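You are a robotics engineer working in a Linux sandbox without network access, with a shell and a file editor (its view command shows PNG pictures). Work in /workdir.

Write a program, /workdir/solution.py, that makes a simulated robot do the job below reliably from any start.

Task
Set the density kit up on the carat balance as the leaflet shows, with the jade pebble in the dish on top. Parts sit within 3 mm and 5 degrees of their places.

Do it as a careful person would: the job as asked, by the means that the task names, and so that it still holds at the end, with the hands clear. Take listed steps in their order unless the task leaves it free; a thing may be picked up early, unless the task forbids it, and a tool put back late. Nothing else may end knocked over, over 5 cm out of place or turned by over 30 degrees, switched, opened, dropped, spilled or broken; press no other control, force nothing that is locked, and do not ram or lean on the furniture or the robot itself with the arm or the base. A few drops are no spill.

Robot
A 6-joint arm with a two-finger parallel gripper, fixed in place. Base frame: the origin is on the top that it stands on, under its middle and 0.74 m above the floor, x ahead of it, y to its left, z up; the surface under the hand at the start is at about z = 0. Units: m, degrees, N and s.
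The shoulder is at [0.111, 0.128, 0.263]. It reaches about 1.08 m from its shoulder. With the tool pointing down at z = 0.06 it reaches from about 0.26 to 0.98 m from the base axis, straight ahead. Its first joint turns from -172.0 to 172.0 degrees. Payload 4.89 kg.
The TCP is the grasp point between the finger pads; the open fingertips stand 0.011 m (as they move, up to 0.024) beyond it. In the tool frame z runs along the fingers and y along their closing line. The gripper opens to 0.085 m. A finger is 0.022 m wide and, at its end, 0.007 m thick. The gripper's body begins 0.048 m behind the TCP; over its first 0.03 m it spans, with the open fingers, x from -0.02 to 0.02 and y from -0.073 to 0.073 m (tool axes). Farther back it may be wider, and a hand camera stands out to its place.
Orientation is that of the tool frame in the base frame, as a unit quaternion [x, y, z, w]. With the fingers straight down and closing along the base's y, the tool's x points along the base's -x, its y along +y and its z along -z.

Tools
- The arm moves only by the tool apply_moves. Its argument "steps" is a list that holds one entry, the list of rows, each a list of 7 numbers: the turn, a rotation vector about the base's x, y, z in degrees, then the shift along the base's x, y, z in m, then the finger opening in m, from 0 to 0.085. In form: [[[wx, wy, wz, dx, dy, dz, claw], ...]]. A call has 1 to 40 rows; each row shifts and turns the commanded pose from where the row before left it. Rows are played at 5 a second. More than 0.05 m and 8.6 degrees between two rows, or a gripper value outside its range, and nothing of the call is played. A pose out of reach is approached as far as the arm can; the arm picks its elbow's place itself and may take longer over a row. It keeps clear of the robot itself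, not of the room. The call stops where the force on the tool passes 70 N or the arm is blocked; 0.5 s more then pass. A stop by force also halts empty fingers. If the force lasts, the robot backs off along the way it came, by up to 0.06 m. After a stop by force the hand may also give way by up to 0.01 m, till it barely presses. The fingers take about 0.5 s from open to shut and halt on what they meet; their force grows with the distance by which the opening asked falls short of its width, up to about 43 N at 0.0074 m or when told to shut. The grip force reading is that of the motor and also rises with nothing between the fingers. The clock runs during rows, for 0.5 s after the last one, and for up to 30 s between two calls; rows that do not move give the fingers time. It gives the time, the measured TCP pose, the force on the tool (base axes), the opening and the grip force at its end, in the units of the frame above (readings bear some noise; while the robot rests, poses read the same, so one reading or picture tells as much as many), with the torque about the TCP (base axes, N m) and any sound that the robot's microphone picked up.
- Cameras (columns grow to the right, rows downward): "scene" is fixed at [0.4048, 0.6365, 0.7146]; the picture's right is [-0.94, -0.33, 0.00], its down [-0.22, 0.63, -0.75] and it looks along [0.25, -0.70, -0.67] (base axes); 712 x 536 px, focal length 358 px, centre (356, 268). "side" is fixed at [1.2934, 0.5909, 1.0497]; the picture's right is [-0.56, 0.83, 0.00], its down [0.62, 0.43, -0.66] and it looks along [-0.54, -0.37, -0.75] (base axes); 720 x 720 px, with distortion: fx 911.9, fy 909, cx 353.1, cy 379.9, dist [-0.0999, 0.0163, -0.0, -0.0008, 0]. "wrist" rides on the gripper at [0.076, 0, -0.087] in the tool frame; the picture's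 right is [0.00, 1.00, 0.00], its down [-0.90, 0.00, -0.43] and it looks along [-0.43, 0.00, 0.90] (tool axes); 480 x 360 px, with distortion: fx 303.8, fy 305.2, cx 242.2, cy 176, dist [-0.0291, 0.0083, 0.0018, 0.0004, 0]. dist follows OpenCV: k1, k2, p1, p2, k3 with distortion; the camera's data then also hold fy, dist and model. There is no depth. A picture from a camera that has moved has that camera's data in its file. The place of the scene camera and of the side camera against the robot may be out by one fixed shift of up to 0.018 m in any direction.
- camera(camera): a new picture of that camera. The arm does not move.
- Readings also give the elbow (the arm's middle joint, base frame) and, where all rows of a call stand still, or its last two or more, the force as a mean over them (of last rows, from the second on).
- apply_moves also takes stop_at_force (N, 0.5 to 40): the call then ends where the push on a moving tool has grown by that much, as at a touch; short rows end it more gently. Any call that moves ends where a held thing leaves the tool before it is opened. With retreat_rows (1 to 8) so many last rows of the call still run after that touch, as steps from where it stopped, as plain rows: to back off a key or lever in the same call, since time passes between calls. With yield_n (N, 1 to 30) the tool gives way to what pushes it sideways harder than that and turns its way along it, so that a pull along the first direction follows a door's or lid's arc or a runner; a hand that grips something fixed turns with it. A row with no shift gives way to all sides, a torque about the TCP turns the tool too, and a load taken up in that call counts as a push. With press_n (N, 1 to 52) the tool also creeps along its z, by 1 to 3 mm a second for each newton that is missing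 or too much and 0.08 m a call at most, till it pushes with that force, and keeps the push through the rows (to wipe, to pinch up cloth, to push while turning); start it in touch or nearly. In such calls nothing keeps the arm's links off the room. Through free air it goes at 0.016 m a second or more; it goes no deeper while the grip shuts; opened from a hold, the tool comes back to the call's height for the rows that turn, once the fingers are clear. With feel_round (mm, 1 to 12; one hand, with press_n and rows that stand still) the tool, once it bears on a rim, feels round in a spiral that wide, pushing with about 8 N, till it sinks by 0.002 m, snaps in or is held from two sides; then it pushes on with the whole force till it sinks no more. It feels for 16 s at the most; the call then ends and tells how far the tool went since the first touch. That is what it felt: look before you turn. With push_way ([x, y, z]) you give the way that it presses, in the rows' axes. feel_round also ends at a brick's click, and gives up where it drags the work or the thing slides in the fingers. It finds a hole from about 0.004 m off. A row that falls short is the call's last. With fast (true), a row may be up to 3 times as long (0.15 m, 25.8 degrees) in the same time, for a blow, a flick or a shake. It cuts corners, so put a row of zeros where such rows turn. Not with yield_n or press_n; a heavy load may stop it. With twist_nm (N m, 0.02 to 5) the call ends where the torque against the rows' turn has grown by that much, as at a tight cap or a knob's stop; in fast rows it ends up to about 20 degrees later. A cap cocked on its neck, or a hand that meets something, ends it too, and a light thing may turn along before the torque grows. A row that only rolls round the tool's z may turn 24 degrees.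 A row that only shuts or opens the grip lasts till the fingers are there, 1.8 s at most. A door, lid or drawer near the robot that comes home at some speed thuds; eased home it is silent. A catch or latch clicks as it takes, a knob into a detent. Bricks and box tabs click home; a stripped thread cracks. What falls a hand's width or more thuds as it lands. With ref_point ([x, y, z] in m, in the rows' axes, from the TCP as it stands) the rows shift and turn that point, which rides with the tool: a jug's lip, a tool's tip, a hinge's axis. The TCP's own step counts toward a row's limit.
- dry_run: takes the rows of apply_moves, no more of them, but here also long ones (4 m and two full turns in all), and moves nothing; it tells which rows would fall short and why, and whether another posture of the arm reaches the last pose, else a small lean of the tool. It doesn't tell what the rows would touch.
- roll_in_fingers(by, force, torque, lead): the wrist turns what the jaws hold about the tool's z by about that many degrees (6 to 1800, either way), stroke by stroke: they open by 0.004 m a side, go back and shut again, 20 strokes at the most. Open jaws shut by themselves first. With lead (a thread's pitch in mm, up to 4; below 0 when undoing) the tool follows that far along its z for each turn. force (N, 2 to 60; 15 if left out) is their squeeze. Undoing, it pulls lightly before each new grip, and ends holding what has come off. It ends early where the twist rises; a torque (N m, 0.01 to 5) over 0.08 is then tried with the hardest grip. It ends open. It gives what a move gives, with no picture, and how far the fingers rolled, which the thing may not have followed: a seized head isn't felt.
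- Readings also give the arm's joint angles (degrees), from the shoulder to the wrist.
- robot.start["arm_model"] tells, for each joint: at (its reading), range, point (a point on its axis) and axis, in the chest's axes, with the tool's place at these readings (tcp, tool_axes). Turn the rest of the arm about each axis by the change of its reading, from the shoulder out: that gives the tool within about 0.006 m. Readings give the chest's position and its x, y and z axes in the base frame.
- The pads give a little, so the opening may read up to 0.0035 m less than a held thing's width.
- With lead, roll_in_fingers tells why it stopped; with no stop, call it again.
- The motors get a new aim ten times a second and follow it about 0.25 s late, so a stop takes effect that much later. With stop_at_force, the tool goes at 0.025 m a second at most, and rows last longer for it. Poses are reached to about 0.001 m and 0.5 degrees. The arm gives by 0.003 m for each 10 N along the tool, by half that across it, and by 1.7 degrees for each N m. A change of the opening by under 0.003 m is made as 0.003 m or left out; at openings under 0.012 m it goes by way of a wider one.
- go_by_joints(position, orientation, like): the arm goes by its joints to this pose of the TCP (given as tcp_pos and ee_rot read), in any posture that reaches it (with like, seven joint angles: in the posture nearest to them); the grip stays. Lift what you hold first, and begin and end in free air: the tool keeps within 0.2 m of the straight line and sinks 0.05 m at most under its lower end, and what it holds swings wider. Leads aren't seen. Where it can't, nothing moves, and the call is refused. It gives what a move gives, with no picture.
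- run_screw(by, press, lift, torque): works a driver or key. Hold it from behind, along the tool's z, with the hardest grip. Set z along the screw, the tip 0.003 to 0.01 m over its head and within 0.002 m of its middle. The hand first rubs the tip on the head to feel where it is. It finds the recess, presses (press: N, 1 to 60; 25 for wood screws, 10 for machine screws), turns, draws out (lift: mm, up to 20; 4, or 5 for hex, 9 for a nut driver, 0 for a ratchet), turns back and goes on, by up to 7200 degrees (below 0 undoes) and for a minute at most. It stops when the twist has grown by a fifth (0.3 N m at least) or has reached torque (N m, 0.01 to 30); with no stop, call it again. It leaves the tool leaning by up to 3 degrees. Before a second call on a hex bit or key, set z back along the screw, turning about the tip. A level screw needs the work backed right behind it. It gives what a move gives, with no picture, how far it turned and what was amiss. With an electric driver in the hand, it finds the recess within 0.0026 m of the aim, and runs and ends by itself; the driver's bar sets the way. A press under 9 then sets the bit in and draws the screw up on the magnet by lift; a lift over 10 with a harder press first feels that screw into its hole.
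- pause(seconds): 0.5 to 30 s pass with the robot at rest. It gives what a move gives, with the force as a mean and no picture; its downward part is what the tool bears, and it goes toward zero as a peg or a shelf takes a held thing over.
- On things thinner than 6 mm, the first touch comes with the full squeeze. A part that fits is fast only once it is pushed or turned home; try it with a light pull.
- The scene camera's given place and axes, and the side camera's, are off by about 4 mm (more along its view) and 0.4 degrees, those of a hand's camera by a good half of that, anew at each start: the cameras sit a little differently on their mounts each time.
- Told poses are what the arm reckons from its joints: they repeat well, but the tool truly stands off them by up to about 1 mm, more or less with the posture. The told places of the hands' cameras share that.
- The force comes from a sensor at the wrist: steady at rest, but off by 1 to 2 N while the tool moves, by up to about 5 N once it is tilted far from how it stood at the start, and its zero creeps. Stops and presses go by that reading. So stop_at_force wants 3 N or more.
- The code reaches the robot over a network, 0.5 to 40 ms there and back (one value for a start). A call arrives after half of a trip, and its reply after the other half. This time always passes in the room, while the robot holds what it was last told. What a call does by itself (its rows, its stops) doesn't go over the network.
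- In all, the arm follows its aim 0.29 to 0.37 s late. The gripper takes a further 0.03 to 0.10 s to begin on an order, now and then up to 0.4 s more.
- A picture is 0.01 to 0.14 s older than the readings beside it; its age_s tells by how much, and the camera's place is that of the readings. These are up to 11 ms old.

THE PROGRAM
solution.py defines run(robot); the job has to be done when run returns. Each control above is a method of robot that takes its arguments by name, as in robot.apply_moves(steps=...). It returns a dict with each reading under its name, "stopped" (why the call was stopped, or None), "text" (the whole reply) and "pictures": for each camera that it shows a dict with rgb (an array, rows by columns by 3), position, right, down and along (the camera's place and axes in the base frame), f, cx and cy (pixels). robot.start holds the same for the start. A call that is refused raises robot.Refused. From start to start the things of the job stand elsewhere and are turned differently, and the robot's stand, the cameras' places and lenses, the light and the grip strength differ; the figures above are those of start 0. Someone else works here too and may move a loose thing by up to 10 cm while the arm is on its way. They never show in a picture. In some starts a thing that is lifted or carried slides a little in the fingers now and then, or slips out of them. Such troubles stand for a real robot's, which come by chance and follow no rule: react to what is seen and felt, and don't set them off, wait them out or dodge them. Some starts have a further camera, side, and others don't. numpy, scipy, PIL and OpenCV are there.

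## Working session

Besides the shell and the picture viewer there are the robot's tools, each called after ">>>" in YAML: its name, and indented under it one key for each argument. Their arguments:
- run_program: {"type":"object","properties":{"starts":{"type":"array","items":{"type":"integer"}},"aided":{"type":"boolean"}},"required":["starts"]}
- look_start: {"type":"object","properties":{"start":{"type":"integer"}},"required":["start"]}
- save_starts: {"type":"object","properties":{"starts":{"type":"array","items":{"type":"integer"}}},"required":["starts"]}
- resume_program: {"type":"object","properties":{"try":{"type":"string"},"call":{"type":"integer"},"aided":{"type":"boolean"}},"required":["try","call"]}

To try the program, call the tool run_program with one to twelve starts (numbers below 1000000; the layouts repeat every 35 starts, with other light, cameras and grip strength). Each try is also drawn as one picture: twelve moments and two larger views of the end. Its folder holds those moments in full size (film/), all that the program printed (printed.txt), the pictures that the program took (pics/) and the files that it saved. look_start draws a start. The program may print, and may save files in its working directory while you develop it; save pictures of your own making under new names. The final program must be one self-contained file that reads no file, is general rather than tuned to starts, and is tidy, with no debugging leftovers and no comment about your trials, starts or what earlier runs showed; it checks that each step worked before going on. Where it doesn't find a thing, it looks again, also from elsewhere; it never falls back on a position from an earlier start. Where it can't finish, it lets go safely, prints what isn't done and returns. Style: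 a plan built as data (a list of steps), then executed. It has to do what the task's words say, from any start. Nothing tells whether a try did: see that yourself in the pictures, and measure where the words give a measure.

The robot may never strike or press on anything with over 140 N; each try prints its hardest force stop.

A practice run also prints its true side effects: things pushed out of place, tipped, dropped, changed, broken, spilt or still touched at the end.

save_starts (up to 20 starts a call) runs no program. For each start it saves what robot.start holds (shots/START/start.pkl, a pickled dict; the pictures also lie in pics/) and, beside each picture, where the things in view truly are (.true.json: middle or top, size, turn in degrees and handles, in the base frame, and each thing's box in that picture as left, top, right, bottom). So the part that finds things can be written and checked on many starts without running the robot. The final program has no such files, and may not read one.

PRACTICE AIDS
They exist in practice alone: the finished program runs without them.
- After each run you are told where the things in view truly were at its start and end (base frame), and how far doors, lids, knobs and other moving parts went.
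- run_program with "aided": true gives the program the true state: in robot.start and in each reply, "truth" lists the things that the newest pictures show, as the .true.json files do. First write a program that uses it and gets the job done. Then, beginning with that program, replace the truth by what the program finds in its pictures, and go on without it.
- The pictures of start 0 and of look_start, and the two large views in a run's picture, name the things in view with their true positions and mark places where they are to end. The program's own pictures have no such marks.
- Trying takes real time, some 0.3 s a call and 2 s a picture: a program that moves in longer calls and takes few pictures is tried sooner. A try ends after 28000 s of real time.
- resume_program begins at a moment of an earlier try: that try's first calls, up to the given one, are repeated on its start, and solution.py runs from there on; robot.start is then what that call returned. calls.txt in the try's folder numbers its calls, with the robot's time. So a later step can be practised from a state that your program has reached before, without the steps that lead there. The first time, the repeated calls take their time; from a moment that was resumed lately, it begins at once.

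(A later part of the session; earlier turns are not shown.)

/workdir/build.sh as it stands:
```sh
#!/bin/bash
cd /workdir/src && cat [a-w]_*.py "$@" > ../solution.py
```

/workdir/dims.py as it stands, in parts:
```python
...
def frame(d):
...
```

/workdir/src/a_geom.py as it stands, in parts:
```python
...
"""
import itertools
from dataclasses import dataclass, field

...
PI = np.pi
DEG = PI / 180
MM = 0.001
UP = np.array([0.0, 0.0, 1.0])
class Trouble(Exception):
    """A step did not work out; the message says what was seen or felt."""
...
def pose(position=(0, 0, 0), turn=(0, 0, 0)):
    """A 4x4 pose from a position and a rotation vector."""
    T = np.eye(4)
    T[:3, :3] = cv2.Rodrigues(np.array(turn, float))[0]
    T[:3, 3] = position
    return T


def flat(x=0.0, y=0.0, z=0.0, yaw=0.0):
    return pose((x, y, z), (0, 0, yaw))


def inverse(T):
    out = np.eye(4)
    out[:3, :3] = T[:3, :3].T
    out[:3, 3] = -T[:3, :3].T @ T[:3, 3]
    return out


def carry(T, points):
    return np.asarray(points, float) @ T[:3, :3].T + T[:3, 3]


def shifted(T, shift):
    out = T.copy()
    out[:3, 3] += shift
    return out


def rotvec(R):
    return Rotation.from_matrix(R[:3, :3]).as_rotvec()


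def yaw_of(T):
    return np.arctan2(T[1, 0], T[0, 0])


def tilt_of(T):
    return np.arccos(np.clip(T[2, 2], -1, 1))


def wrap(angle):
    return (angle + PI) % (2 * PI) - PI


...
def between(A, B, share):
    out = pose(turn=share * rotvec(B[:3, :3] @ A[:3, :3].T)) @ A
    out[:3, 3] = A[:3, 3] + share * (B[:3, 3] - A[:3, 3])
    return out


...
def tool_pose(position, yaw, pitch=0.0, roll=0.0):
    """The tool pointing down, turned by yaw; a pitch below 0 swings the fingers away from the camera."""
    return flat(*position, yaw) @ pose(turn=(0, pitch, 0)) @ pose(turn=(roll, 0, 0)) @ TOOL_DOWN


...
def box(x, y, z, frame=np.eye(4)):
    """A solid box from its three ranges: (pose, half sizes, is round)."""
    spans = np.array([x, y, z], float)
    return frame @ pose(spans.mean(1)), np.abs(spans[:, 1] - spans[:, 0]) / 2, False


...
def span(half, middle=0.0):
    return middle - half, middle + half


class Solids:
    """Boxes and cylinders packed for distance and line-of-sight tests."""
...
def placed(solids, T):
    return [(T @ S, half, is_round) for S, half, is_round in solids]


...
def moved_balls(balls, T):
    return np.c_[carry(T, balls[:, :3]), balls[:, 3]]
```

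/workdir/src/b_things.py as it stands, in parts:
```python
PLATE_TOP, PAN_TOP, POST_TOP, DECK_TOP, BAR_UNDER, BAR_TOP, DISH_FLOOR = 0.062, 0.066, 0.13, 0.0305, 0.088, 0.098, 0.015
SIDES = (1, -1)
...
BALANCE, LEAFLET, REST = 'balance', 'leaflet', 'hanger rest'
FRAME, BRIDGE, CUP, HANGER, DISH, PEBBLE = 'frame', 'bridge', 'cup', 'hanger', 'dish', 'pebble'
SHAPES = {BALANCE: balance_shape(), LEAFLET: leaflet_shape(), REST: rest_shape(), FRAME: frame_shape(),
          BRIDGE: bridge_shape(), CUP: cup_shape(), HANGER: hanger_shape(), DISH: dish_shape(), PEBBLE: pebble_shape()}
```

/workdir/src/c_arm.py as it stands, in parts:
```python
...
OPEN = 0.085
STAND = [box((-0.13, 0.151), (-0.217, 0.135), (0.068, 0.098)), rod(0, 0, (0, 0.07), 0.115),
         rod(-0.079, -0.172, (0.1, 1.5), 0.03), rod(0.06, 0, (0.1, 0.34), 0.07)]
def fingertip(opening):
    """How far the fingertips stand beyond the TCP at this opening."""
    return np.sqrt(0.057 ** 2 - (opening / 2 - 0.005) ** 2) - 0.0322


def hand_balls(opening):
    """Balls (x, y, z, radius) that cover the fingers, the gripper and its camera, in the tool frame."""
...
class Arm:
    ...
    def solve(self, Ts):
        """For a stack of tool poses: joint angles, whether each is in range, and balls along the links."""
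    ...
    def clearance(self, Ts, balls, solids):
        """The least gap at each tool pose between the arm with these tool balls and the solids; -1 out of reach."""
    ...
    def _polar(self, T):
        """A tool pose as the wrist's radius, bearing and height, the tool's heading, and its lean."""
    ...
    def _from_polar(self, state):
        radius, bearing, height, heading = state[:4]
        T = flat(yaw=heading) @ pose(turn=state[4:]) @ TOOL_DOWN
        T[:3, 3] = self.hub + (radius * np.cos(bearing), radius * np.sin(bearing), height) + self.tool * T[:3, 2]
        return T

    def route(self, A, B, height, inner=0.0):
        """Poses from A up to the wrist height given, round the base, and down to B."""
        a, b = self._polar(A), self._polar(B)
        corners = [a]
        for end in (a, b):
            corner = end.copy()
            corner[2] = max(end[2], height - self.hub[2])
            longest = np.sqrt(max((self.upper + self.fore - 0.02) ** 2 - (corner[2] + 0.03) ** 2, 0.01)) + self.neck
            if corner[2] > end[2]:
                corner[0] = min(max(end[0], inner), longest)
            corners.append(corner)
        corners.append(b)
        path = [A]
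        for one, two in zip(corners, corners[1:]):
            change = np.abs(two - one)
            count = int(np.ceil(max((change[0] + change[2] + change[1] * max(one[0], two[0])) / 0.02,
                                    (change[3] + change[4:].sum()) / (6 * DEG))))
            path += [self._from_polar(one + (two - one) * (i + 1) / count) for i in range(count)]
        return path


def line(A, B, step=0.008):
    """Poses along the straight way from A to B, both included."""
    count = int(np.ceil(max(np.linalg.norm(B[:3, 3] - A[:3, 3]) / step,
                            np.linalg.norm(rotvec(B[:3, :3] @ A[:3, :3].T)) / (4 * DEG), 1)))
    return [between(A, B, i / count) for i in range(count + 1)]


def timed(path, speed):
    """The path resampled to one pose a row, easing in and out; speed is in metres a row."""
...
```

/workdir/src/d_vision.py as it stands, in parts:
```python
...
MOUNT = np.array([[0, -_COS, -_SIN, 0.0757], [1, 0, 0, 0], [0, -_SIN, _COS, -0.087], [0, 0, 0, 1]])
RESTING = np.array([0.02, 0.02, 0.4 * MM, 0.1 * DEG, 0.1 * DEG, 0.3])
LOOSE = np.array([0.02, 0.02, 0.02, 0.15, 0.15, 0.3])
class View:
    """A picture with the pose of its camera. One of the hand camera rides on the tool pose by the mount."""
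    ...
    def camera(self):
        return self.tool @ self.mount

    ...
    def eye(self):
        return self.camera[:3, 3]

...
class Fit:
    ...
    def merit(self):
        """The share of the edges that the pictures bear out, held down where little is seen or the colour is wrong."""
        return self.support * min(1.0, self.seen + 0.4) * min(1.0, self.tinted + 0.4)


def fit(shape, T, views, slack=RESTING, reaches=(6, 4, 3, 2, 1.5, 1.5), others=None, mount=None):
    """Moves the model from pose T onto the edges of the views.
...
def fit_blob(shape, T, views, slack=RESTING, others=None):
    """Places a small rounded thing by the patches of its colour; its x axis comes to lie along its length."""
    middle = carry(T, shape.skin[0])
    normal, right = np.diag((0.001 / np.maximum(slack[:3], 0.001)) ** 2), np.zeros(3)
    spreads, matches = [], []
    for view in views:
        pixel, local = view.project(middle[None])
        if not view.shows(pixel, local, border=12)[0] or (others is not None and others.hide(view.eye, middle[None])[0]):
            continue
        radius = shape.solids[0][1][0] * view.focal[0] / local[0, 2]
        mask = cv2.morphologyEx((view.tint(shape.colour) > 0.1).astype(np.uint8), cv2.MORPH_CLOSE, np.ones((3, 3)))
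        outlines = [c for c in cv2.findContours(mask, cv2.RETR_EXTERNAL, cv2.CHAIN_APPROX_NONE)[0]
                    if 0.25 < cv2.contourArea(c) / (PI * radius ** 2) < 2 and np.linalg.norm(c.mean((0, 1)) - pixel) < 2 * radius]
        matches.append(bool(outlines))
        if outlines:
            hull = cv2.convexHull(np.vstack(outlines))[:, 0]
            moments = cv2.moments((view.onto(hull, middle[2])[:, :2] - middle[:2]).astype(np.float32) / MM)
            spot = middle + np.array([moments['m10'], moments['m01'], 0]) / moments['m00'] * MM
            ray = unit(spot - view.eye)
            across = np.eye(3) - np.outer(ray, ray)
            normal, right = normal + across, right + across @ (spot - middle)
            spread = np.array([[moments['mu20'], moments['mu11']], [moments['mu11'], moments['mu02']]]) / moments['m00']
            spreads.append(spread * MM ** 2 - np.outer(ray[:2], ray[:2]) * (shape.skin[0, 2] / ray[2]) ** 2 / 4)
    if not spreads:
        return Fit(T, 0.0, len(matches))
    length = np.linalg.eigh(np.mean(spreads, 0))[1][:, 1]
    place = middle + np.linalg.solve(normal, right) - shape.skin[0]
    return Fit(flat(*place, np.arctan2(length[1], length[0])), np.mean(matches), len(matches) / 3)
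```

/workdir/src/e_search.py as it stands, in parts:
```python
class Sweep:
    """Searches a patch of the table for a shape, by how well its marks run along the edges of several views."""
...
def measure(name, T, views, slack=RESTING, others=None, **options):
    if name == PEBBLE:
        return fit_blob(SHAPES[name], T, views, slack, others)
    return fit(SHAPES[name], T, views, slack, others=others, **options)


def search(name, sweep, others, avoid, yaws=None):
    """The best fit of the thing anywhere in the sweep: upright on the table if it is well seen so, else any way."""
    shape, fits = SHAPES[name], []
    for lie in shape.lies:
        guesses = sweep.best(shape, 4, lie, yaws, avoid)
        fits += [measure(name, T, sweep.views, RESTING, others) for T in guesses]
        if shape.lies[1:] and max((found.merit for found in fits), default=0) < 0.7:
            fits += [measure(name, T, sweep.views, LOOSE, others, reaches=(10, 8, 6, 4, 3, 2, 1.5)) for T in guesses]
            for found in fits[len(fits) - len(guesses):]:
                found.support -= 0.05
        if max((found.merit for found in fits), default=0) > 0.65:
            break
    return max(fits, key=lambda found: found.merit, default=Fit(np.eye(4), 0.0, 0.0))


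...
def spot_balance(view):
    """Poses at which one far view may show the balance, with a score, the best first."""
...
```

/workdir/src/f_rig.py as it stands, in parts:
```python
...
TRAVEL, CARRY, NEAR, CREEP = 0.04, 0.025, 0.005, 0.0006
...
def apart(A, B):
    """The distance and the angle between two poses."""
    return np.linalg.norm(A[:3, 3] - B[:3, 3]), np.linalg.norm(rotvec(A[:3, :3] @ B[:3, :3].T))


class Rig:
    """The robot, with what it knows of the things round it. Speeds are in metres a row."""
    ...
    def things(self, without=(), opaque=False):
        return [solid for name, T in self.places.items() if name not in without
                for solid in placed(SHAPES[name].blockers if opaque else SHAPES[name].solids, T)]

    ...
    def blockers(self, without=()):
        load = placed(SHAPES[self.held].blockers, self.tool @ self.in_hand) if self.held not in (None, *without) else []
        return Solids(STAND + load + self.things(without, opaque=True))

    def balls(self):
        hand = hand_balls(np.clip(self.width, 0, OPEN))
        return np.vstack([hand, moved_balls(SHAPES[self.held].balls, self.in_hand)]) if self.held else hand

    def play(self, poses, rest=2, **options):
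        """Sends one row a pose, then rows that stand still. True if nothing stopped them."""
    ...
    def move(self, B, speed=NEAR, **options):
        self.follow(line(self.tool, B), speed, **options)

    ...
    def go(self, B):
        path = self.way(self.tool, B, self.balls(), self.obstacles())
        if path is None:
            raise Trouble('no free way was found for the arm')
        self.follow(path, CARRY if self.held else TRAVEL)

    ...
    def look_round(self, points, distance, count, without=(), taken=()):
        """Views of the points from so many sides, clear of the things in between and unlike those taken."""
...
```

View /workdir/v/a.png

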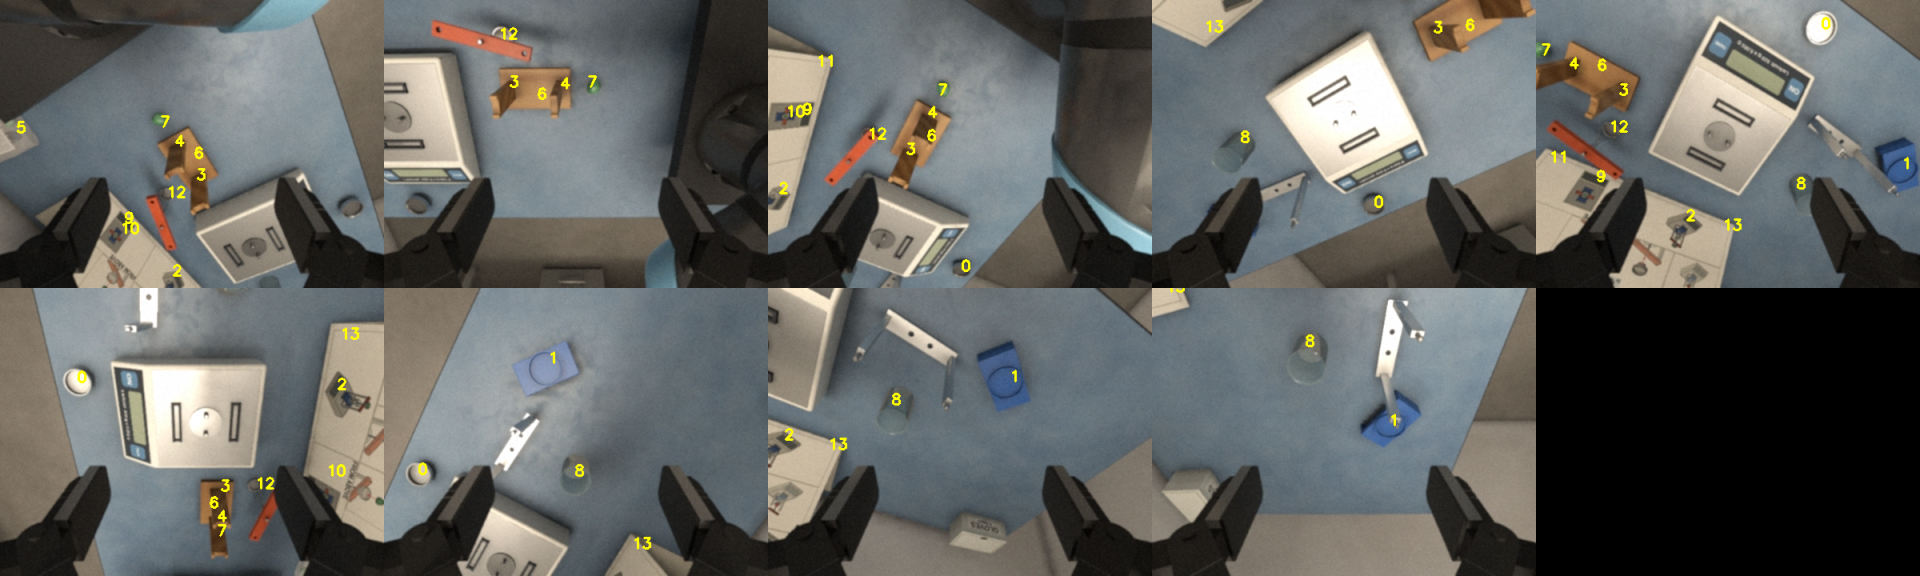

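```bash
cd /workdir && python - <<'E'
s=open('src/d_vision.py').read()
s=s.replace("return self.support * min(1.0, self.seen + 0.4) * min(1.0, self.tinted + 0.4)",
"return (self.support * self.seen + 0.15) / (self.seen + 0.6) * min(1.0, self.tinted + 0.4)")
s=s.replace("np.mean(matches), len(matches) / 3)","np.mean(matches), len(matches) / 2)")
open('src/d_vision.py','w').write(s)
s=open('src/e_search.py').read()
s=s.replace("default=0) < 0.7:","default=0) < 0.62:").replace("default=0) > 0.65:","default=0) > 0.58:")
open('src/e_search.py','w').write(s)
E
cat > src/g_plan.py <<'E'


# ---------------------------------------------------------------- the plan

@dataclass(frozen=True)
class Site:
    """A place where a part can be gripped, in its own frame.

    across is the heading of the closing line, bite how far the fingertips pass the point.
    """
    point: tuple
    across: float
    width: float
    bite: float
    cost: float = 0.0


@dataclass(frozen=True)
class Step:
    """Puts a part onto another, with its origin at this height on the other's axis.

    entry is how far above its seat the part meets its pins, slots or rim; squeeze how far the jaws are told
    to close beyond its width; drop from how high it is let go.
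    """
    words: str
    part: str
    onto: str
    height: float
    entry: float
    sites: list
    squeeze: float = 0.008
    drop: float = 0.0006


def all_round(height, width, bite, cost=lambda across: 0.0):
    return [Site((0, 0, height), across, width, bite, cost(across)) for across in np.arange(12) * PI / 12]


PLAN = [
    Step("the frame onto the pan's pins", FRAME, BALANCE, PAN_TOP, 0.013,
         [Site((s * 0.0538, 0, 0.112), 0, 0.0078, 0.014) for s in SIDES]
         + [Site((s * 0.0538, 0, 0.112), PI / 2, 0.0134, 0.014, 0.6) for s in SIDES]),
    Step('the bridge into the two slots', BRIDGE, BALANCE, PLATE_TOP, 0.006,
         [Site((0, s * 0.035, 0.026), 0, 0.0576, 0.011) for s in SIDES]),
    Step("the cup into the bridge's ring", CUP, BRIDGE, DECK_TOP, 0.0055, all_round(0.057, 0.051, 0.013), squeeze=0.003),
    Step("the hanger onto the frame's pins", HANGER, FRAME, POST_TOP - BAR_UNDER, 0.014,
         [Site((x, 0, 0.093), PI / 2, 0.0176, 0.009, 20 * abs(x)) for x in (0, -0.02, 0.02)]
         + [Site((0, 0, 0.055), 0, 0.0055, 0.006, 1.0), Site((0, 0, 0.0042), 0, 0.032, 0.004, 1.0)]),
    Step("the dish onto the hanger's pin", DISH, HANGER, BAR_TOP, 0.008, all_round(0.017, 0.0458, 0.009), squeeze=0.005),
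    Step('the pebble into the dish', PEBBLE, DISH, DISH_FLOOR, 0.0,
         all_round(0.009, 0.024, 0.005, lambda across: abs(np.cos(across))), drop=0.004),
]


@dataclass
class Grip:
    """The tool's pose on a part, in the part's frame, and the jaws' opening before and on it."""
    pose: np.ndarray
    width: float
    opening: float
    cost: float


def grips_on(step, T):
    """The grips that the part's sites offer as it stands or lies at pose T."""
    for site, side, pitch, room in itertools.product(step.sites, (0, PI), np.arange(-60, 61, 15) * DEG, (0.026, 0.012)):
        closing = T[:3, :3] @ (np.cos(site.across + side), np.sin(site.across + side), 0)
        if abs(closing[2]) > 0.2:
            continue
        heading = np.arctan2(closing[1], closing[0]) - PI / 2
        tool = flat(*carry(T, site.point), heading) @ pose(turn=(np.arcsin(closing[2]), 0, 0)) @ tool_pose((0, 0, 0), 0, pitch)
        toward_corner = max(0.011 - site.bite, 0) * np.clip(pitch / (30 * DEG), -1, 1)
        tool = tool @ pose((toward_corner, 0, site.bite - fingertip(site.width)))
        yield Grip(inverse(T) @ tool, site.width, min(site.width + room, OPEN), site.cost + (0.4 if room < 0.02 else 0))
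E
cat > src/h_job.py <<'E'


# ---------------------------------------------------------------- doing the job

FOUND = 0.45
SEATED = np.array([0.003, 0.003, 0.003, 2 * DEG, 2 * DEG, 3 * DEG])
IN_HAND = np.array([1.5 * MM, 1.0 * MM, 0.5 * MM, 1.0 * DEG, 0.7 * DEG, 1.0 * DEG])
SLID = np.array([0.01, 0.002, 0.01, 2 * DEG, 10 * DEG, 3 * DEG])


def misfit(name, T, seat):
    """How far the part at T is from this seat, sideways, in height and in angle; turns that leave it alike don't count."""
    shape, error = SHAPES[name], inverse(seat) @ T
    shift = carry(error, shape.middle) - shape.middle
    turn = abs(wrap(yaw_of(error) * 2 * PI / shape.period)) * shape.period / (2 * PI) if shape.period else 0.0
    return np.hypot(*shift[:2]), abs(shift[2]), max(turn, tilt_of(error))


class Job(Rig):
    """Finds the things, and moves the parts one by one."""

    def __init__(self, robot):
        super().__init__(robot)
        self.bench, self.grasp, self.seated = np.eye(4), None, []

    # ---- finding

    def find_balance(self):
        """Spots the balance in the scene camera, and makes sure of it with the hand camera."""
        pictures = self.robot.start['pictures']
        for attempt in range(3):
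            score, T = spot_balance(View(pictures['scene']))[0]
            if score > 0.33 or attempt == 2:
                break
            self.move(self.arm.drawn_in(self.tool, 0.4 - 0.05 * attempt, 0.1), TRAVEL)
            pictures = self.robot.camera(camera='scene')['pictures']
        self.move(shifted(self.tool, UP * max(0.33 - self.tool[2, 3], MM)), TRAVEL)
        self.unseen = [box(span(2), span(2), (0, 0.27))]
        views = self.look_round(carry(T, (0, 0.02, 0.05)), 0.42, 3)
        shape = SHAPES[BALANCE]
        sweep = Sweep(views, flat(*T[:2, 3], 0, yaw_of(T)), span(0.25), span(0.25), 0.005)
        guesses = [guess for turn in (0, PI) for guess in sweep.best(shape, 2, yaws=turn + np.arange(-3, 3.1, 1.5) * DEG)]
        T = max((fit(shape, guess, views) for guess in guesses), key=lambda found: found.merit).pose
        found = fit(shape, T, views, reaches=(6, 6, 4, 3, 2, 1.5, 1.5), mount=self.mount)
        if found.merit < 0.5:
            raise Trouble("the balance isn't to be seen")
        self.bench = self.places[BALANCE] = found.pose
        self.room.append(box(span(2), (-1, -0.41), (0, 2), self.bench))
        return views

    def look_over_table(self, sides, spots=(-0.3, 0.3), depth=0.03, count=3):
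        spots = sorted((carry(self.bench, (u, depth, 0.03)) for u in spots), key=lambda p: np.linalg.norm(p - self.tool[:3, 3]))
        return [view for spot in spots for view in self.look_round(spot, 0.42, count, taken=sides)]

    def seek(self, name, sweep):
        """Searches the sweep for a thing, and notes its place if it is there."""
        yaws = np.arange(-24, 25, 1.2) * DEG if name == LEAFLET else None
        found = search(name, sweep, self.blockers([name]), Solids(STAND + self.things([name])), yaws)
        self.note('seek', name, found)
        if found.merit >= FOUND:
            self.places[name] = found.pose
        return found.merit >= FOUND

    def table_sweep(self, views):
        return Sweep(views, self.bench, span(0.6), (-0.33, 0.28), 0.005)

    def survey(self):
        """Finds every thing on the table from above, and sets the hand camera's mount right on the balance."""
        views = self.find_balance()
        self.unseen = [box(span(2), (-0.41, -0.05), (0, 0.27), self.bench), box(span(2), (-0.05, 0.3), (0, 0.16), self.bench)]
        views += self.look_over_table([])
        self.places[BALANCE] = fit(SHAPES[BALANCE], self.bench, views, reaches=(4, 3, 2, 1.5, 1.5), mount=self.mount).pose
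        missing = [LEAFLET, REST, BRIDGE, HANGER, FRAME, PEBBLE, DISH, CUP]
        for depth in (0.15, -0.1, None):
            sweep = self.table_sweep(views)
            missing = [name for name in missing if not self.seek(name, sweep)]
            if not missing or depth is None:
                break
            views += self.look_over_table(views, (-0.35, 0, 0.35), depth, 2)
        self.unseen = [] if LEAFLET in self.places else self.unseen[:1]
        close = self.look_round(carry(self.bench, (0, 0, PAN_TOP)), 0.19, 4, [BALANCE])
        found = fit(SHAPES[BALANCE], self.places[BALANCE], close + views[:3], reaches=(6, 4, 3, 2, 1.5, 1.5, 1.5),
                    others=self.blockers([BALANCE]), mount=self.mount)
        self.note('calibrate', BALANCE, found)
        self.places[BALANCE] = found.pose
        self.refresh(views, [BALANCE])

    def refresh(self, views, without):
        """Fits the loose things in these views anew, and returns those that are no longer where they were."""
        gone = []
        for name, T in list(self.places.items()):
            if name in without or name in self.seated:
                continue
            found = measure(name, T, views, self.slack(T), self.blockers([name]))
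            if found.merit > 0.55 and found.seen > 1:
                self.places[name] = found.pose
            elif found.seen > 0.6 and found.support * min(1.0, found.tinted + 0.4) < 0.4:
                self.note('gone', name, found)
                gone.append(name)
        return gone

    @staticmethod
    def slack(T):
        return RESTING if tilt_of(T) < 1.5 * DEG and abs(T[2, 3]) < 0.002 else LOOSE

    def look_at(self, name, count=2, distance=0.2):
        shape = SHAPES[name]
        points = carry(self.places[name], shape.marks[::5, :3])
        return self.look_round(points, distance + 0.4 * np.ptp(points[:, 2]), count, [name])

    def find_again(self, name):
        """Looks for a thing that isn't where it was: round that place first, then all over the table."""
        last = self.places.pop(name, None)
        if last is not None:
            centre = carry(last, SHAPES[name].middle) * (1, 1, 0)
            views = self.look_round(centre + 0.03 * UP, 0.38, 3)
            if self.seek(name, Sweep(views, shifted(self.bench, centre - self.bench[:3, 3]), span(0.24), span(0.24), 0.004)):
                return
        views = []
        for depth in (0.03, 0.15, -0.1):
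            views += self.look_over_table(views, (-0.33, 0, 0.33), depth, 2)
            if self.seek(name, self.table_sweep(views)):
                return
        raise Trouble(f"the {name} isn't to be seen")

    def locate(self, name):
        """Measures a loose part from close by, and its neighbours with it."""
        for attempt in range(3):
            if attempt or name not in self.places:
                self.find_again(name)
            views = self.look_at(name)
            T = self.places[name]
            found = measure(name, T, views, self.slack(T), self.blockers([name]), reaches=(10, 6, 4, 3, 2, 1.5, 1.5))
            self.note('locate', name, found)
            if found.merit >= FOUND:
                self.places[name] = found.pose
                for other in self.refresh(views, [name, BALANCE]):
                    self.find_again(other)
                return
        raise Trouble(f"the {name} can't be made out from close by")

    # ---- choosing a grip

    def rise(self, name, T):
        """How far the part at T has to go up to be above the things near it."""
        lowest = (carry(T, SHAPES[name].balls[:, :3])[:, 2] - SHAPES[name].balls[:, 3]).min()
        near = np.vstack([moved_balls(SHAPES[other].balls, P) for other, P in self.places.items() if other not in (name, LEAFLET)])
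        near = near[np.linalg.norm(near[:, :2] - carry(T, SHAPES[name].middle)[:2], axis=1) < 0.16]
        return max((near[:, 2] + near[:, 3]).max(initial=0) + 0.02 - lowest, 0.03)

    def column_cost(self, name, T, grip, solids):
        """What speaks against taking the tool straight up from the part at T with this grip; inf if it can't be done."""
        tool = T @ grip.pose
        lean = np.arccos(np.clip(-tool[2, 2], -1, 1))
        if lean > 62 * DEG:
            return np.inf
        column = np.array([shifted(tool, UP * h) for h in np.linspace(0, max(self.rise(name, T), 0.07), 12)])
        joints, fine = self.arm.solve(column)[:2]
        if not fine.all():
            return np.inf
        hand = hand_balls(grip.opening)
        floor = (carry(tool, hand[:, :3])[:, 2] - hand[:, 3]).min()
        gap = self.arm.clearance(column, hand, solids).min()
        if gap < 0.0025 or floor < 0.001:
            return np.inf
        stretch = max(0.0, 1 - joints[:, 2].min() / (35 * DEG))
        roll = max(0.0, np.abs(joints[:, 5]).max() / PI - 0.8)
        return (lean / (25 * DEG)) ** 2 + 1.5 * max(0.0, 1 - gap / 0.015) + 2 * stretch + roll

    def choose(self, step, targets):
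        """The best grip that serves both where the part is and at one of the targets, with that target; else None."""
        name, T = step.part, self.places[step.part]
        solids = Solids(self.room[1:] + self.unseen + self.things([name]))
        own = Solids(placed(SHAPES[name].solids, np.eye(4)))
        picks = []
        for grip in grips_on(step, T):
            hand = moved_balls(hand_balls(grip.opening), grip.pose)
            if min((own.distance(hand[:, :3] + h * T[2, :3]) - hand[:, 3]).min() for h in (0, 0.015, 0.03, 0.05)) > 0.002:
                picks.append((grip.cost + self.column_cost(name, T, grip, solids), grip))
        best, choice = np.inf, None
        for cost, grip in sorted(picks, key=lambda pair: pair[0]):
            if cost >= best:
                break
            for target in targets:
                rolls = self.arm.solve(np.array([T @ grip.pose, target @ grip.pose]))[0][:, 5]
                total = cost + 0.1 * abs(rolls[1] - rolls[0])
                total += self.column_cost(name, target, grip, solids) if total < best else 0
                if total < best:
                    best, choice = total, (grip, target)
        return choice

    def seats(self, step):
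        period = SHAPES[step.part].period or 15 * DEG
        return [self.places[step.onto] @ flat(z=step.height, yaw=turn) for turn in np.arange(0, 2 * PI - 1e-6, period)]

    def free_spots(self, name, lie):
        """Poses in which to set a part down, lying as given, in the clearest places near it."""
        grid = np.array([(u, v, 0.02) for u in np.arange(-0.42, 0.43, 0.03) for v in np.arange(-0.12, 0.19, 0.03)])
        grid = carry(self.bench, grid)
        room = Solids([box(*[span(h, c) for h, c in zip(STAND[0][1][:2], STAND[0][0][:2, 3])], (0, 0.1))] + self.things([name])).distance(grid)
        worth = np.minimum(room, 0.11) - 0.08 * np.linalg.norm(grid - self.places[name][:3, 3], axis=1)
        spots = []
        for index in np.argsort(-worth):
            if room[index] > 0.065 and len(spots) < 3 and all(np.linalg.norm(grid[index] - spot) > 0.1 for spot in spots):
                spots.append(grid[index])
        return [flat(*spot[:2], 0, turn) @ lie for spot in spots for turn in np.arange(12) * PI / 6]

    # ---- taking and putting

    def settle(self, B, tries=4):
        """Brings the tool to B more closely than one move does."""
        for _ in range(tries):
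            distance, angle = apart(self.tool, B)
            if distance < 0.25 * MM and angle < 0.15 * DEG:
                break
            self.play([between(self.tool, B, share) for share in (0.5, 1)])

    def take(self, step, grip):
        """Grips the part and lifts it clear of its neighbours."""
        name = step.part
        T = self.places[name]
        top = (carry(T, SHAPES[name].balls[:, :3])[:, 2] + SHAPES[name].balls[:, 3]).max()
        over = max(top + 0.035 - (T @ grip.pose)[2, 3], 0.04)
        self.claw = grip.opening
        self.grip(grip.opening)
        self.go(shifted(T @ grip.pose, UP * max(over, self.rise(name, T))))
        self.move(shifted(T @ grip.pose, UP * over), CARRY)
        found = measure(name, T, [self.look()], self.slack(T) * (0.2, 0.2, 0.5, 0.5, 0.5, 0.2), self.blockers([name]))
        self.note('hover', name, found)
        if found.support < 0.42 or misfit(name, found.pose, T)[0] > 0.004:
            raise Trouble(f'the {name} is no longer where it was')
        T = shifted(T, found.pose[:3, 3] - T[:3, 3]) if not SHAPES[name].period else found.pose
        self.settle(shifted(T @ grip.pose, UP * over), 1)
        if not self.play(timed(line(self.tool, T @ grip.pose), NEAR), stop_at_force=5):
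            self.move(shifted(self.tool, UP * over))
            raise Trouble(f'the fingers met something on their way down to the {name}')
        self.settle(T @ grip.pose, 2)
        self.grip(grip.width - step.squeeze)
        self.note('gripped', name, None)
        if not -0.0055 < self.width - grip.width < 0.005 or self.width < self.claw + 0.0008:
            self.grip(grip.opening)
            self.move(shifted(self.tool, UP * over))
            raise Trouble(f"the jaws didn't close on the {name}")
        rise = self.rise(name, T)
        self.held, self.in_hand, self.grasp = name, inverse(self.tool) @ self.places.pop(name), grip
        self.in_hand = inverse(self.tool) @ T
        self.in_hand[1, 3] = inverse(grip.pose)[1, 3]
        self.move(shifted(self.tool, UP * 0.012), NEAR)
        self.move(shifted(self.tool, UP * (rise - 0.012)), CARRY / 2)

    def check_hand(self):
        """Measures how the part sits in the fingers. Returns the view."""
        view = self.look()
        near = copy.copy(view)
        near.tool = np.eye(4)
        found = measure(self.held, self.in_hand, [near], IN_HAND, reaches=(8, 6, 4, 3, 2, 1.5, 1.5))
        self.note('in hand', self.held, found)
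        if self.held != PEBBLE:
            self.in_hand = found.pose
        return view

    def aim_at(self, step, target, view):
        """The seat nearest to the target, after the thing that bears it has been measured again in this view."""
        T = self.places[step.onto]
        slack = np.array([MM, MM, 0.1 * MM, 0.03 * DEG, 0.03 * DEG, 0.3 * DEG])
        found = fit(SHAPES[step.onto], T, [view], slack, (4, 3, 2, 1.5, 1.5), self.blockers([step.onto]))
        self.note('target', step.onto, found)
        return found.pose @ inverse(T) @ target

    def seat(self, step, target):
        """Lowers the held part onto its seat and lets go."""
        name = step.part
        rise = self.rise(name, target)
        self.check_hand()
        self.go(shifted(target, UP * rise) @ inverse(self.in_hand))
        for height in (rise, step.entry + 0.012, step.entry + 0.003):
            self.move(shifted(target, UP * height) @ inverse(self.in_hand), NEAR * 2)
            aim = self.aim_at(step, target, self.check_hand())
        self.settle(shifted(aim, UP * height) @ inverse(self.in_hand))
        self.note('aligned', name, aim)
        goal = shifted(aim, UP * step.drop) @ inverse(self.in_hand)
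        self.play(timed(line(self.tool, shifted(self.tool, UP * (goal[2, 3] - self.tool[2, 3]))), CREEP), stop_at_force=4)
        self.note('lowered', name, aim)
        self.release(aim)
        self.move(shifted(self.tool, UP * 0.02))
        self.move(shifted(self.tool, UP * max(rise - 0.02, 0.03)), CARRY)

    def release(self, T):
        self.places[self.held], self.held = T, None
        self.grip(self.grasp.opening)

    def is_seated(self, step):
        name = step.part
        views = self.look_at(name, 3)
        found = measure(name, self.places[name], views, SEATED, self.blockers([name]))
        self.places[name] = found.pose
        sideways, height, angle = misfit(name, found.pose, self.seats(step)[0])
        self.note('seated', name, found, np.array([sideways / MM, height / MM, angle / DEG]).round(2))
        return found.merit >= FOUND and (name == PEBBLE or (sideways < 0.002 and height < 0.002 and angle < 3 * DEG))

    def do(self, step):
        self.grip(OPEN)
        self.locate(step.part)
        grip, target = self.choose(step, self.seats(step))
        self.note('chosen', step.part, grip)
        self.take(step, grip)
        self.seat(step, target)
        self.grip(OPEN)
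        if not self.is_seated(step):
            raise Trouble('not seated')
        self.seated.append(step.part)

    def note(self, *what):
        pass


def run(robot):
    job = Job(robot)
    job.survey()
    for step in PLAN:
        job.do(step)
E
python - <<'E'
s=open('/workdir/src/a_geom.py').read()
s=s.replace("import itertools\nfrom dataclasses import dataclass, field","import copy\nimport itertools\nfrom dataclasses import dataclass")
open('/workdir/src/a_geom.py','w').write(s)
s=open('/workdir/src/c_arm.py').read()
s=s.replace('''    def route(self''','''    def drawn_in(self, T, radius, rise):
        """The tool pose higher up and, on the same bearing, no farther out than this radius."""
        state = self._polar(T)
        state[0], state[2] = min(state[0], radius), state[2] + rise
        return self._from_polar(state)

    def route(self''')
open('/workdir/src/c_arm.py','w').write(s)
E
cat > src/x_debug.py <<'E'


import pickle, traceback, time
np.set_printoptions(suppress=True, linewidth=170)
LOG = []
_look = Rig.look
def look(self):
    v = _look(self)
    LOG.append(('view', {k: x for k, x in vars(v).items() if k != 'light'}, self.mount.copy(), dict(self.places), self.held, self.in_hand.copy(), self.width))
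    return v
Rig.look = look
def short(T): return f'{(T[:3,3]*1000).round(1)} y{yaw_of(T)/DEG:.1f} t{tilt_of(T)/DEG:.1f}'
def diff(A, B): return f'd{((A[:3,3]-B[:3,3])*1000).round(1)} r{(rotvec(A[:3,:3]@B[:3,:3].T)/DEG).round(1)}'
def note(self, what, name, x, *more):
    n = sum(e[0] == 'view' for e in LOG)
    t = f'[{n-1}] {what} {name} '
    if isinstance(x, Fit):
        ref = self.in_hand if what == 'in hand' else self.places.get(name)
        t += f's{x.support:.2f} n{x.seen:.1f} c{x.tinted:.1f} ' + (diff(x.pose, ref) if ref is not None and what not in ('seek','seated') else short(x.pose))
    elif isinstance(x, Grip):
        T = self.places[name] @ x.pose
        t += f'at {(x.pose[:3,3]*1000).round()} w{x.width} o{x.opening:.3f} lean {np.arccos(-T[2,2])/DEG:.0f}'
    elif what in ('aligned', 'lowered'):
        t += diff(self.tool @ self.in_hand, x) + f" F{self.reply.get('mean force', self.reply['force'])} {str(self.reply['stopped'])[:30]}"
    elif x is None:
        t += f"w{self.width} claw{self.claw:.4f} f{self.reply['gripper_force']} F{self.reply['force']}"
    else: t += str(x)
    if what == 'calibrate':
        X = inverse(MOUNT) @ self.mount; t += f' mount {(X[:3,3]*1000).round(1)} {(rotvec(X)/DEG).round(2)}'
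    t += ' '.join(['', *map(str, more)])
    LOG.append(('note', t, x.pose if isinstance(x, (Fit, Grip)) else x))
    open('notes.txt', 'a').write(t + '\n')
    if what in ('trouble', 'gone', 'event'): print(t)
Job.note = note
_run = run
def run(robot):
    try: _run(robot)
    except Exception: print(traceback.format_exc()[-600:])
    pickle.dump(dict(log=LOG, start={k: v for k, v in robot.start.items() if k != 'pictures'}), open('log.pkl', 'wb'))
E
./build.sh x_debug.py; python -c "import solution"
```

```text
(no output)
```

>>> run_program:
  starts: [0]

```text
start 0: the program ran to its end; ended at 231 s after 114 calls; force stops 0; side effects: none; picture: runs/009_start0/film.png
truly, at the start (base frame, m): weighing frame middle [0.807, -0.066, 0.072], turned 159.0 degrees; beaker bridge middle [0.806, 0.062, 0.018], turned -136.0 degrees; density cup middle [0.878, 0.182, 0.035], turned -30.0 degrees; basket hanger middle [0.324, 0.176, 0.053], turned 61.0 degrees; weighing dish middle [0.419, 0.089, 0.011], turned 36.0 degrees; jade pebble middle [0.26, -0.017, 0.008], turned -126.0 degrees; leaflet middle [0.522, -0.23, 0.133], turned -176.0 degrees; carat balance middle [0.6, 0.017, 0.04], turned 180.0 degrees; hanger rest middle [0.38, -0.045, 0.056], turned 180.0 degrees
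truly, at the end (base frame, m): weighing frame middle [0.6, -0.015, 0.138], turned -180.0 degrees; beaker bridge middle [0.601, -0.015, 0.08], turned -180.0 degrees; density cup middle [0.913, 0.146, 0.035], turned -30.0 degrees; basket hanger middle [0.324, 0.176, 0.053], turned 61.0 degrees; weighing dish middle [0.419, 0.089, 0.011], turned 36.0 degrees; jade pebble middle [0.26, -0.017, 0.008], turned -126.0 degrees; carat balance middle [0.6, 0.018, 0.04], turned -180.0 degrees
Traceback (most recent call last):
  File "solution.py", line 1439, in run
    try: _run(robot)
         ~~~~^^^^^^^
  File "solution.py", line 1402, in run
    job.do(step)
    ~~~~~~^^^^^^
  File "solution.py", line 1387, in do
    self.take(step, grip)
    ~~~~~~~~~^^^^^^^^^^^^
  File "solution.py", line 1312, in take
    raise Trouble(f'the {name} is no longer where it was')
<run_path>.Trouble: the cup is no longer where it was
```

```bash
cd /workdir && cat runs/009_start0/notes.txt; wc -l solution.py; tail -30 runs/009_start0/calls.txt | cut -c1-150
```

```text
[8] seek leaflet s0.77 n2.1 c1.0 [ 515.1 -133.5    2.2] y3.9 t0.2
[8] seek hanger rest s0.83 n2.2 c0.9 [380.5 -44.1   1.6] y-0.0 t0.2
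[8] seek bridge s0.61 n4.0 c0.8 [806.2  62.6   1.9] y44.3 t0.2
[8] seek hanger s0.81 n3.3 c1.0 [324.1 176.5   2.3] y61.1 t0.2
[8] seek frame s0.75 n4.2 c1.0 [807.  -65.1   1.3] y159.0 t0.2
[8] seek pebble s1.00 n1.5 c1.0 [261.2 -16.7   2. ] y49.1 t0.0
[8] seek dish s0.59 n4.7 c1.0 [419.2  89.2   1.9] y-3.4 t0.2
[8] seek cup s0.68 n5.9 c1.0 [877.7 182.5   2.5] y0.6 t0.2
[12] calibrate balance s0.76 n6.0 c1.0 d[-0.3 -0.3 -1.1] r[-0.1 -0.1 -0.2] mount [ 0.9 -0.6  5.7] [-0.02  0.1   0.26]
[14] locate frame s0.73 n1.4 c1.0 d[ 0.1 -0.5  0.4] r[-0.1 -0.   0. ]
[14] chosen frame at [-54.  -0. 123.] w0.0078 o0.034 lean 0
[15] hover frame s0.80 n0.7 c1.0 d[0.2 0.1 0.1] r[0.  0.  0.1]
[15] gripped frame w0.0082 claw0.0000 f42.3 F[-0.4, -1.1, 0.7]
[16] in hand frame s0.91 n0.5 c1.0 d[ 0.1  0.2 -0.5] r[-0.2 -0.2  0.1]
[17] in hand frame s0.79 n0.5 c1.0 d[ 0.1 -0.  -0.1] r[ 0.1  0.2 -0. ]
[17] target balance s0.72 n0.6 c1.0 d[-0.2  0.  -0. ] r[-0.   0.  -0.1]
[18] in hand frame s0.79 n0.5 c1.0 d[ 0.  -0.  -0.1] r[0. 0. 0.]
[18] target balance s0.75 n0.6 c1.0 d[-0.2  0.2  0. ] r[-0.  0. -0.]
[19] in hand frame s0.84 n0.5 c1.0 d[-0.  0.  0.] r[-0.   0.  -0.1]
[19] target balance s0.73 n0.6 c1.0 d[-0.3  0.1  0. ] r[-0.  0.  0.]
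[19] aligned frame d[-0.3  0.8 15.7] r[0.3 0.1 0.1] F[0.26, -0.74, -1.61] None
[19] lowered frame d[0.1 0.4 0.2] r[0.3 0.2 0.1] F[-0.21, -0.93, 0.09] None
[22] seated frame s0.72 n2.1 c1.0 [600.2 -14.4  66.5] y179.8 t0.0 [0.47 0.31 0.13]
[24] locate bridge s0.62 n1.2 c0.9 d[-0.4 -0.5  0.4] r[ 0.   0.  -0.2]
[24] chosen bridge at [  0. -35.  35.] w0.0576 o0.084 lean 0
[25] hover bridge s0.70 n0.5 c0.7 d[0.2 0.1 0. ] r[ 0.   0.  -0.1]
[25] gripped bridge w0.0581 claw0.0496 f42.1 F[0.3, -1.4, -0.6]
[26] in hand bridge s0.69 n0.4 c0.9 d[ 0.3 -0.2  0.2] r[-0.   0.  -0.2]
[27] in hand bridge s0.70 n0.4 c0.9 d[ 0.  -0.  -0.1] r[-0.   0.1  0. ]
[27] target balance s0.00 n0.0 c1.0 d[0. 0. 0.] r[0. 0. 0.]
[28] in hand bridge s0.69 n0.4 c0.9 d[-0.1 -0.   0.1] r[ 0.  -0.2  0. ]
[28] target balance s0.92 n0.0 c1.0 d[-0.1  0.1  0. ] r[ 0.  0. -0.]
[29] in hand bridge s0.70 n0.4 c0.9 d[-0.  0.  0.] r[ 0. -0.  0.]
[29] target balance s0.91 n0.0 c1.0 d[0.  0.1 0. ] r[0. 0. 0.]
[29] aligned bridge d[0.4 0.2 9.2] r[ 0.1  0.5 -0.1] F[0.03, -0.8, -0.97] None
[29] lowered bridge d[0.4 0.1 0.5] r[ 0.2  0.4 -0.1] F[-0.11, -0.58, -0.17] None
[32] seated bridge s0.61 n1.7 c0.9 [600.8 -14.6  62.4] y-0.1 t0.3 [0.68 0.24 0.38]
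[34] locate cup s0.74 n2.2 c1.0 d[-0.8 -0.3  0.7] r[-0.   0.   0.4]
[34] chosen cup at [ 0.  0. 65.] w0.051 o0.077 lean 0
[35] hover cup s0.14 n1.1 c1.0 d[ 0.6 -1.5  0. ] r[0. 0. 0.]
1441 solution.py
85 174.3 s apply_moves
86 174.3 s camera
87 179.2 s apply_moves
88 179.2 s camera
89 181.1 s apply_moves
90 181.1 s camera
91 182.6 s apply_moves
92 184.0 s apply_moves
93 185.4 s apply_moves
94 186.9 s apply_moves
95 191.5 s apply_moves
96 193.3 s apply_moves
97 195.8 s apply_moves
98 198.6 s apply_moves
99 200.2 s apply_moves
100 203.7 s apply_moves
101 203.8 s camera
102 209.2 s apply_moves
103 209.3 s camera
104 212.9 s apply_moves
105 213.0 s camera
106 214.7 s apply_moves
107 218.2 s apply_moves
108 218.2 s camera
109 222.9 s apply_moves
110 222.9 s camera
111 227.0 s apply_moves
112 229.1 s apply_moves
113 230.9 s apply_moves
114 230.9 s camera
```

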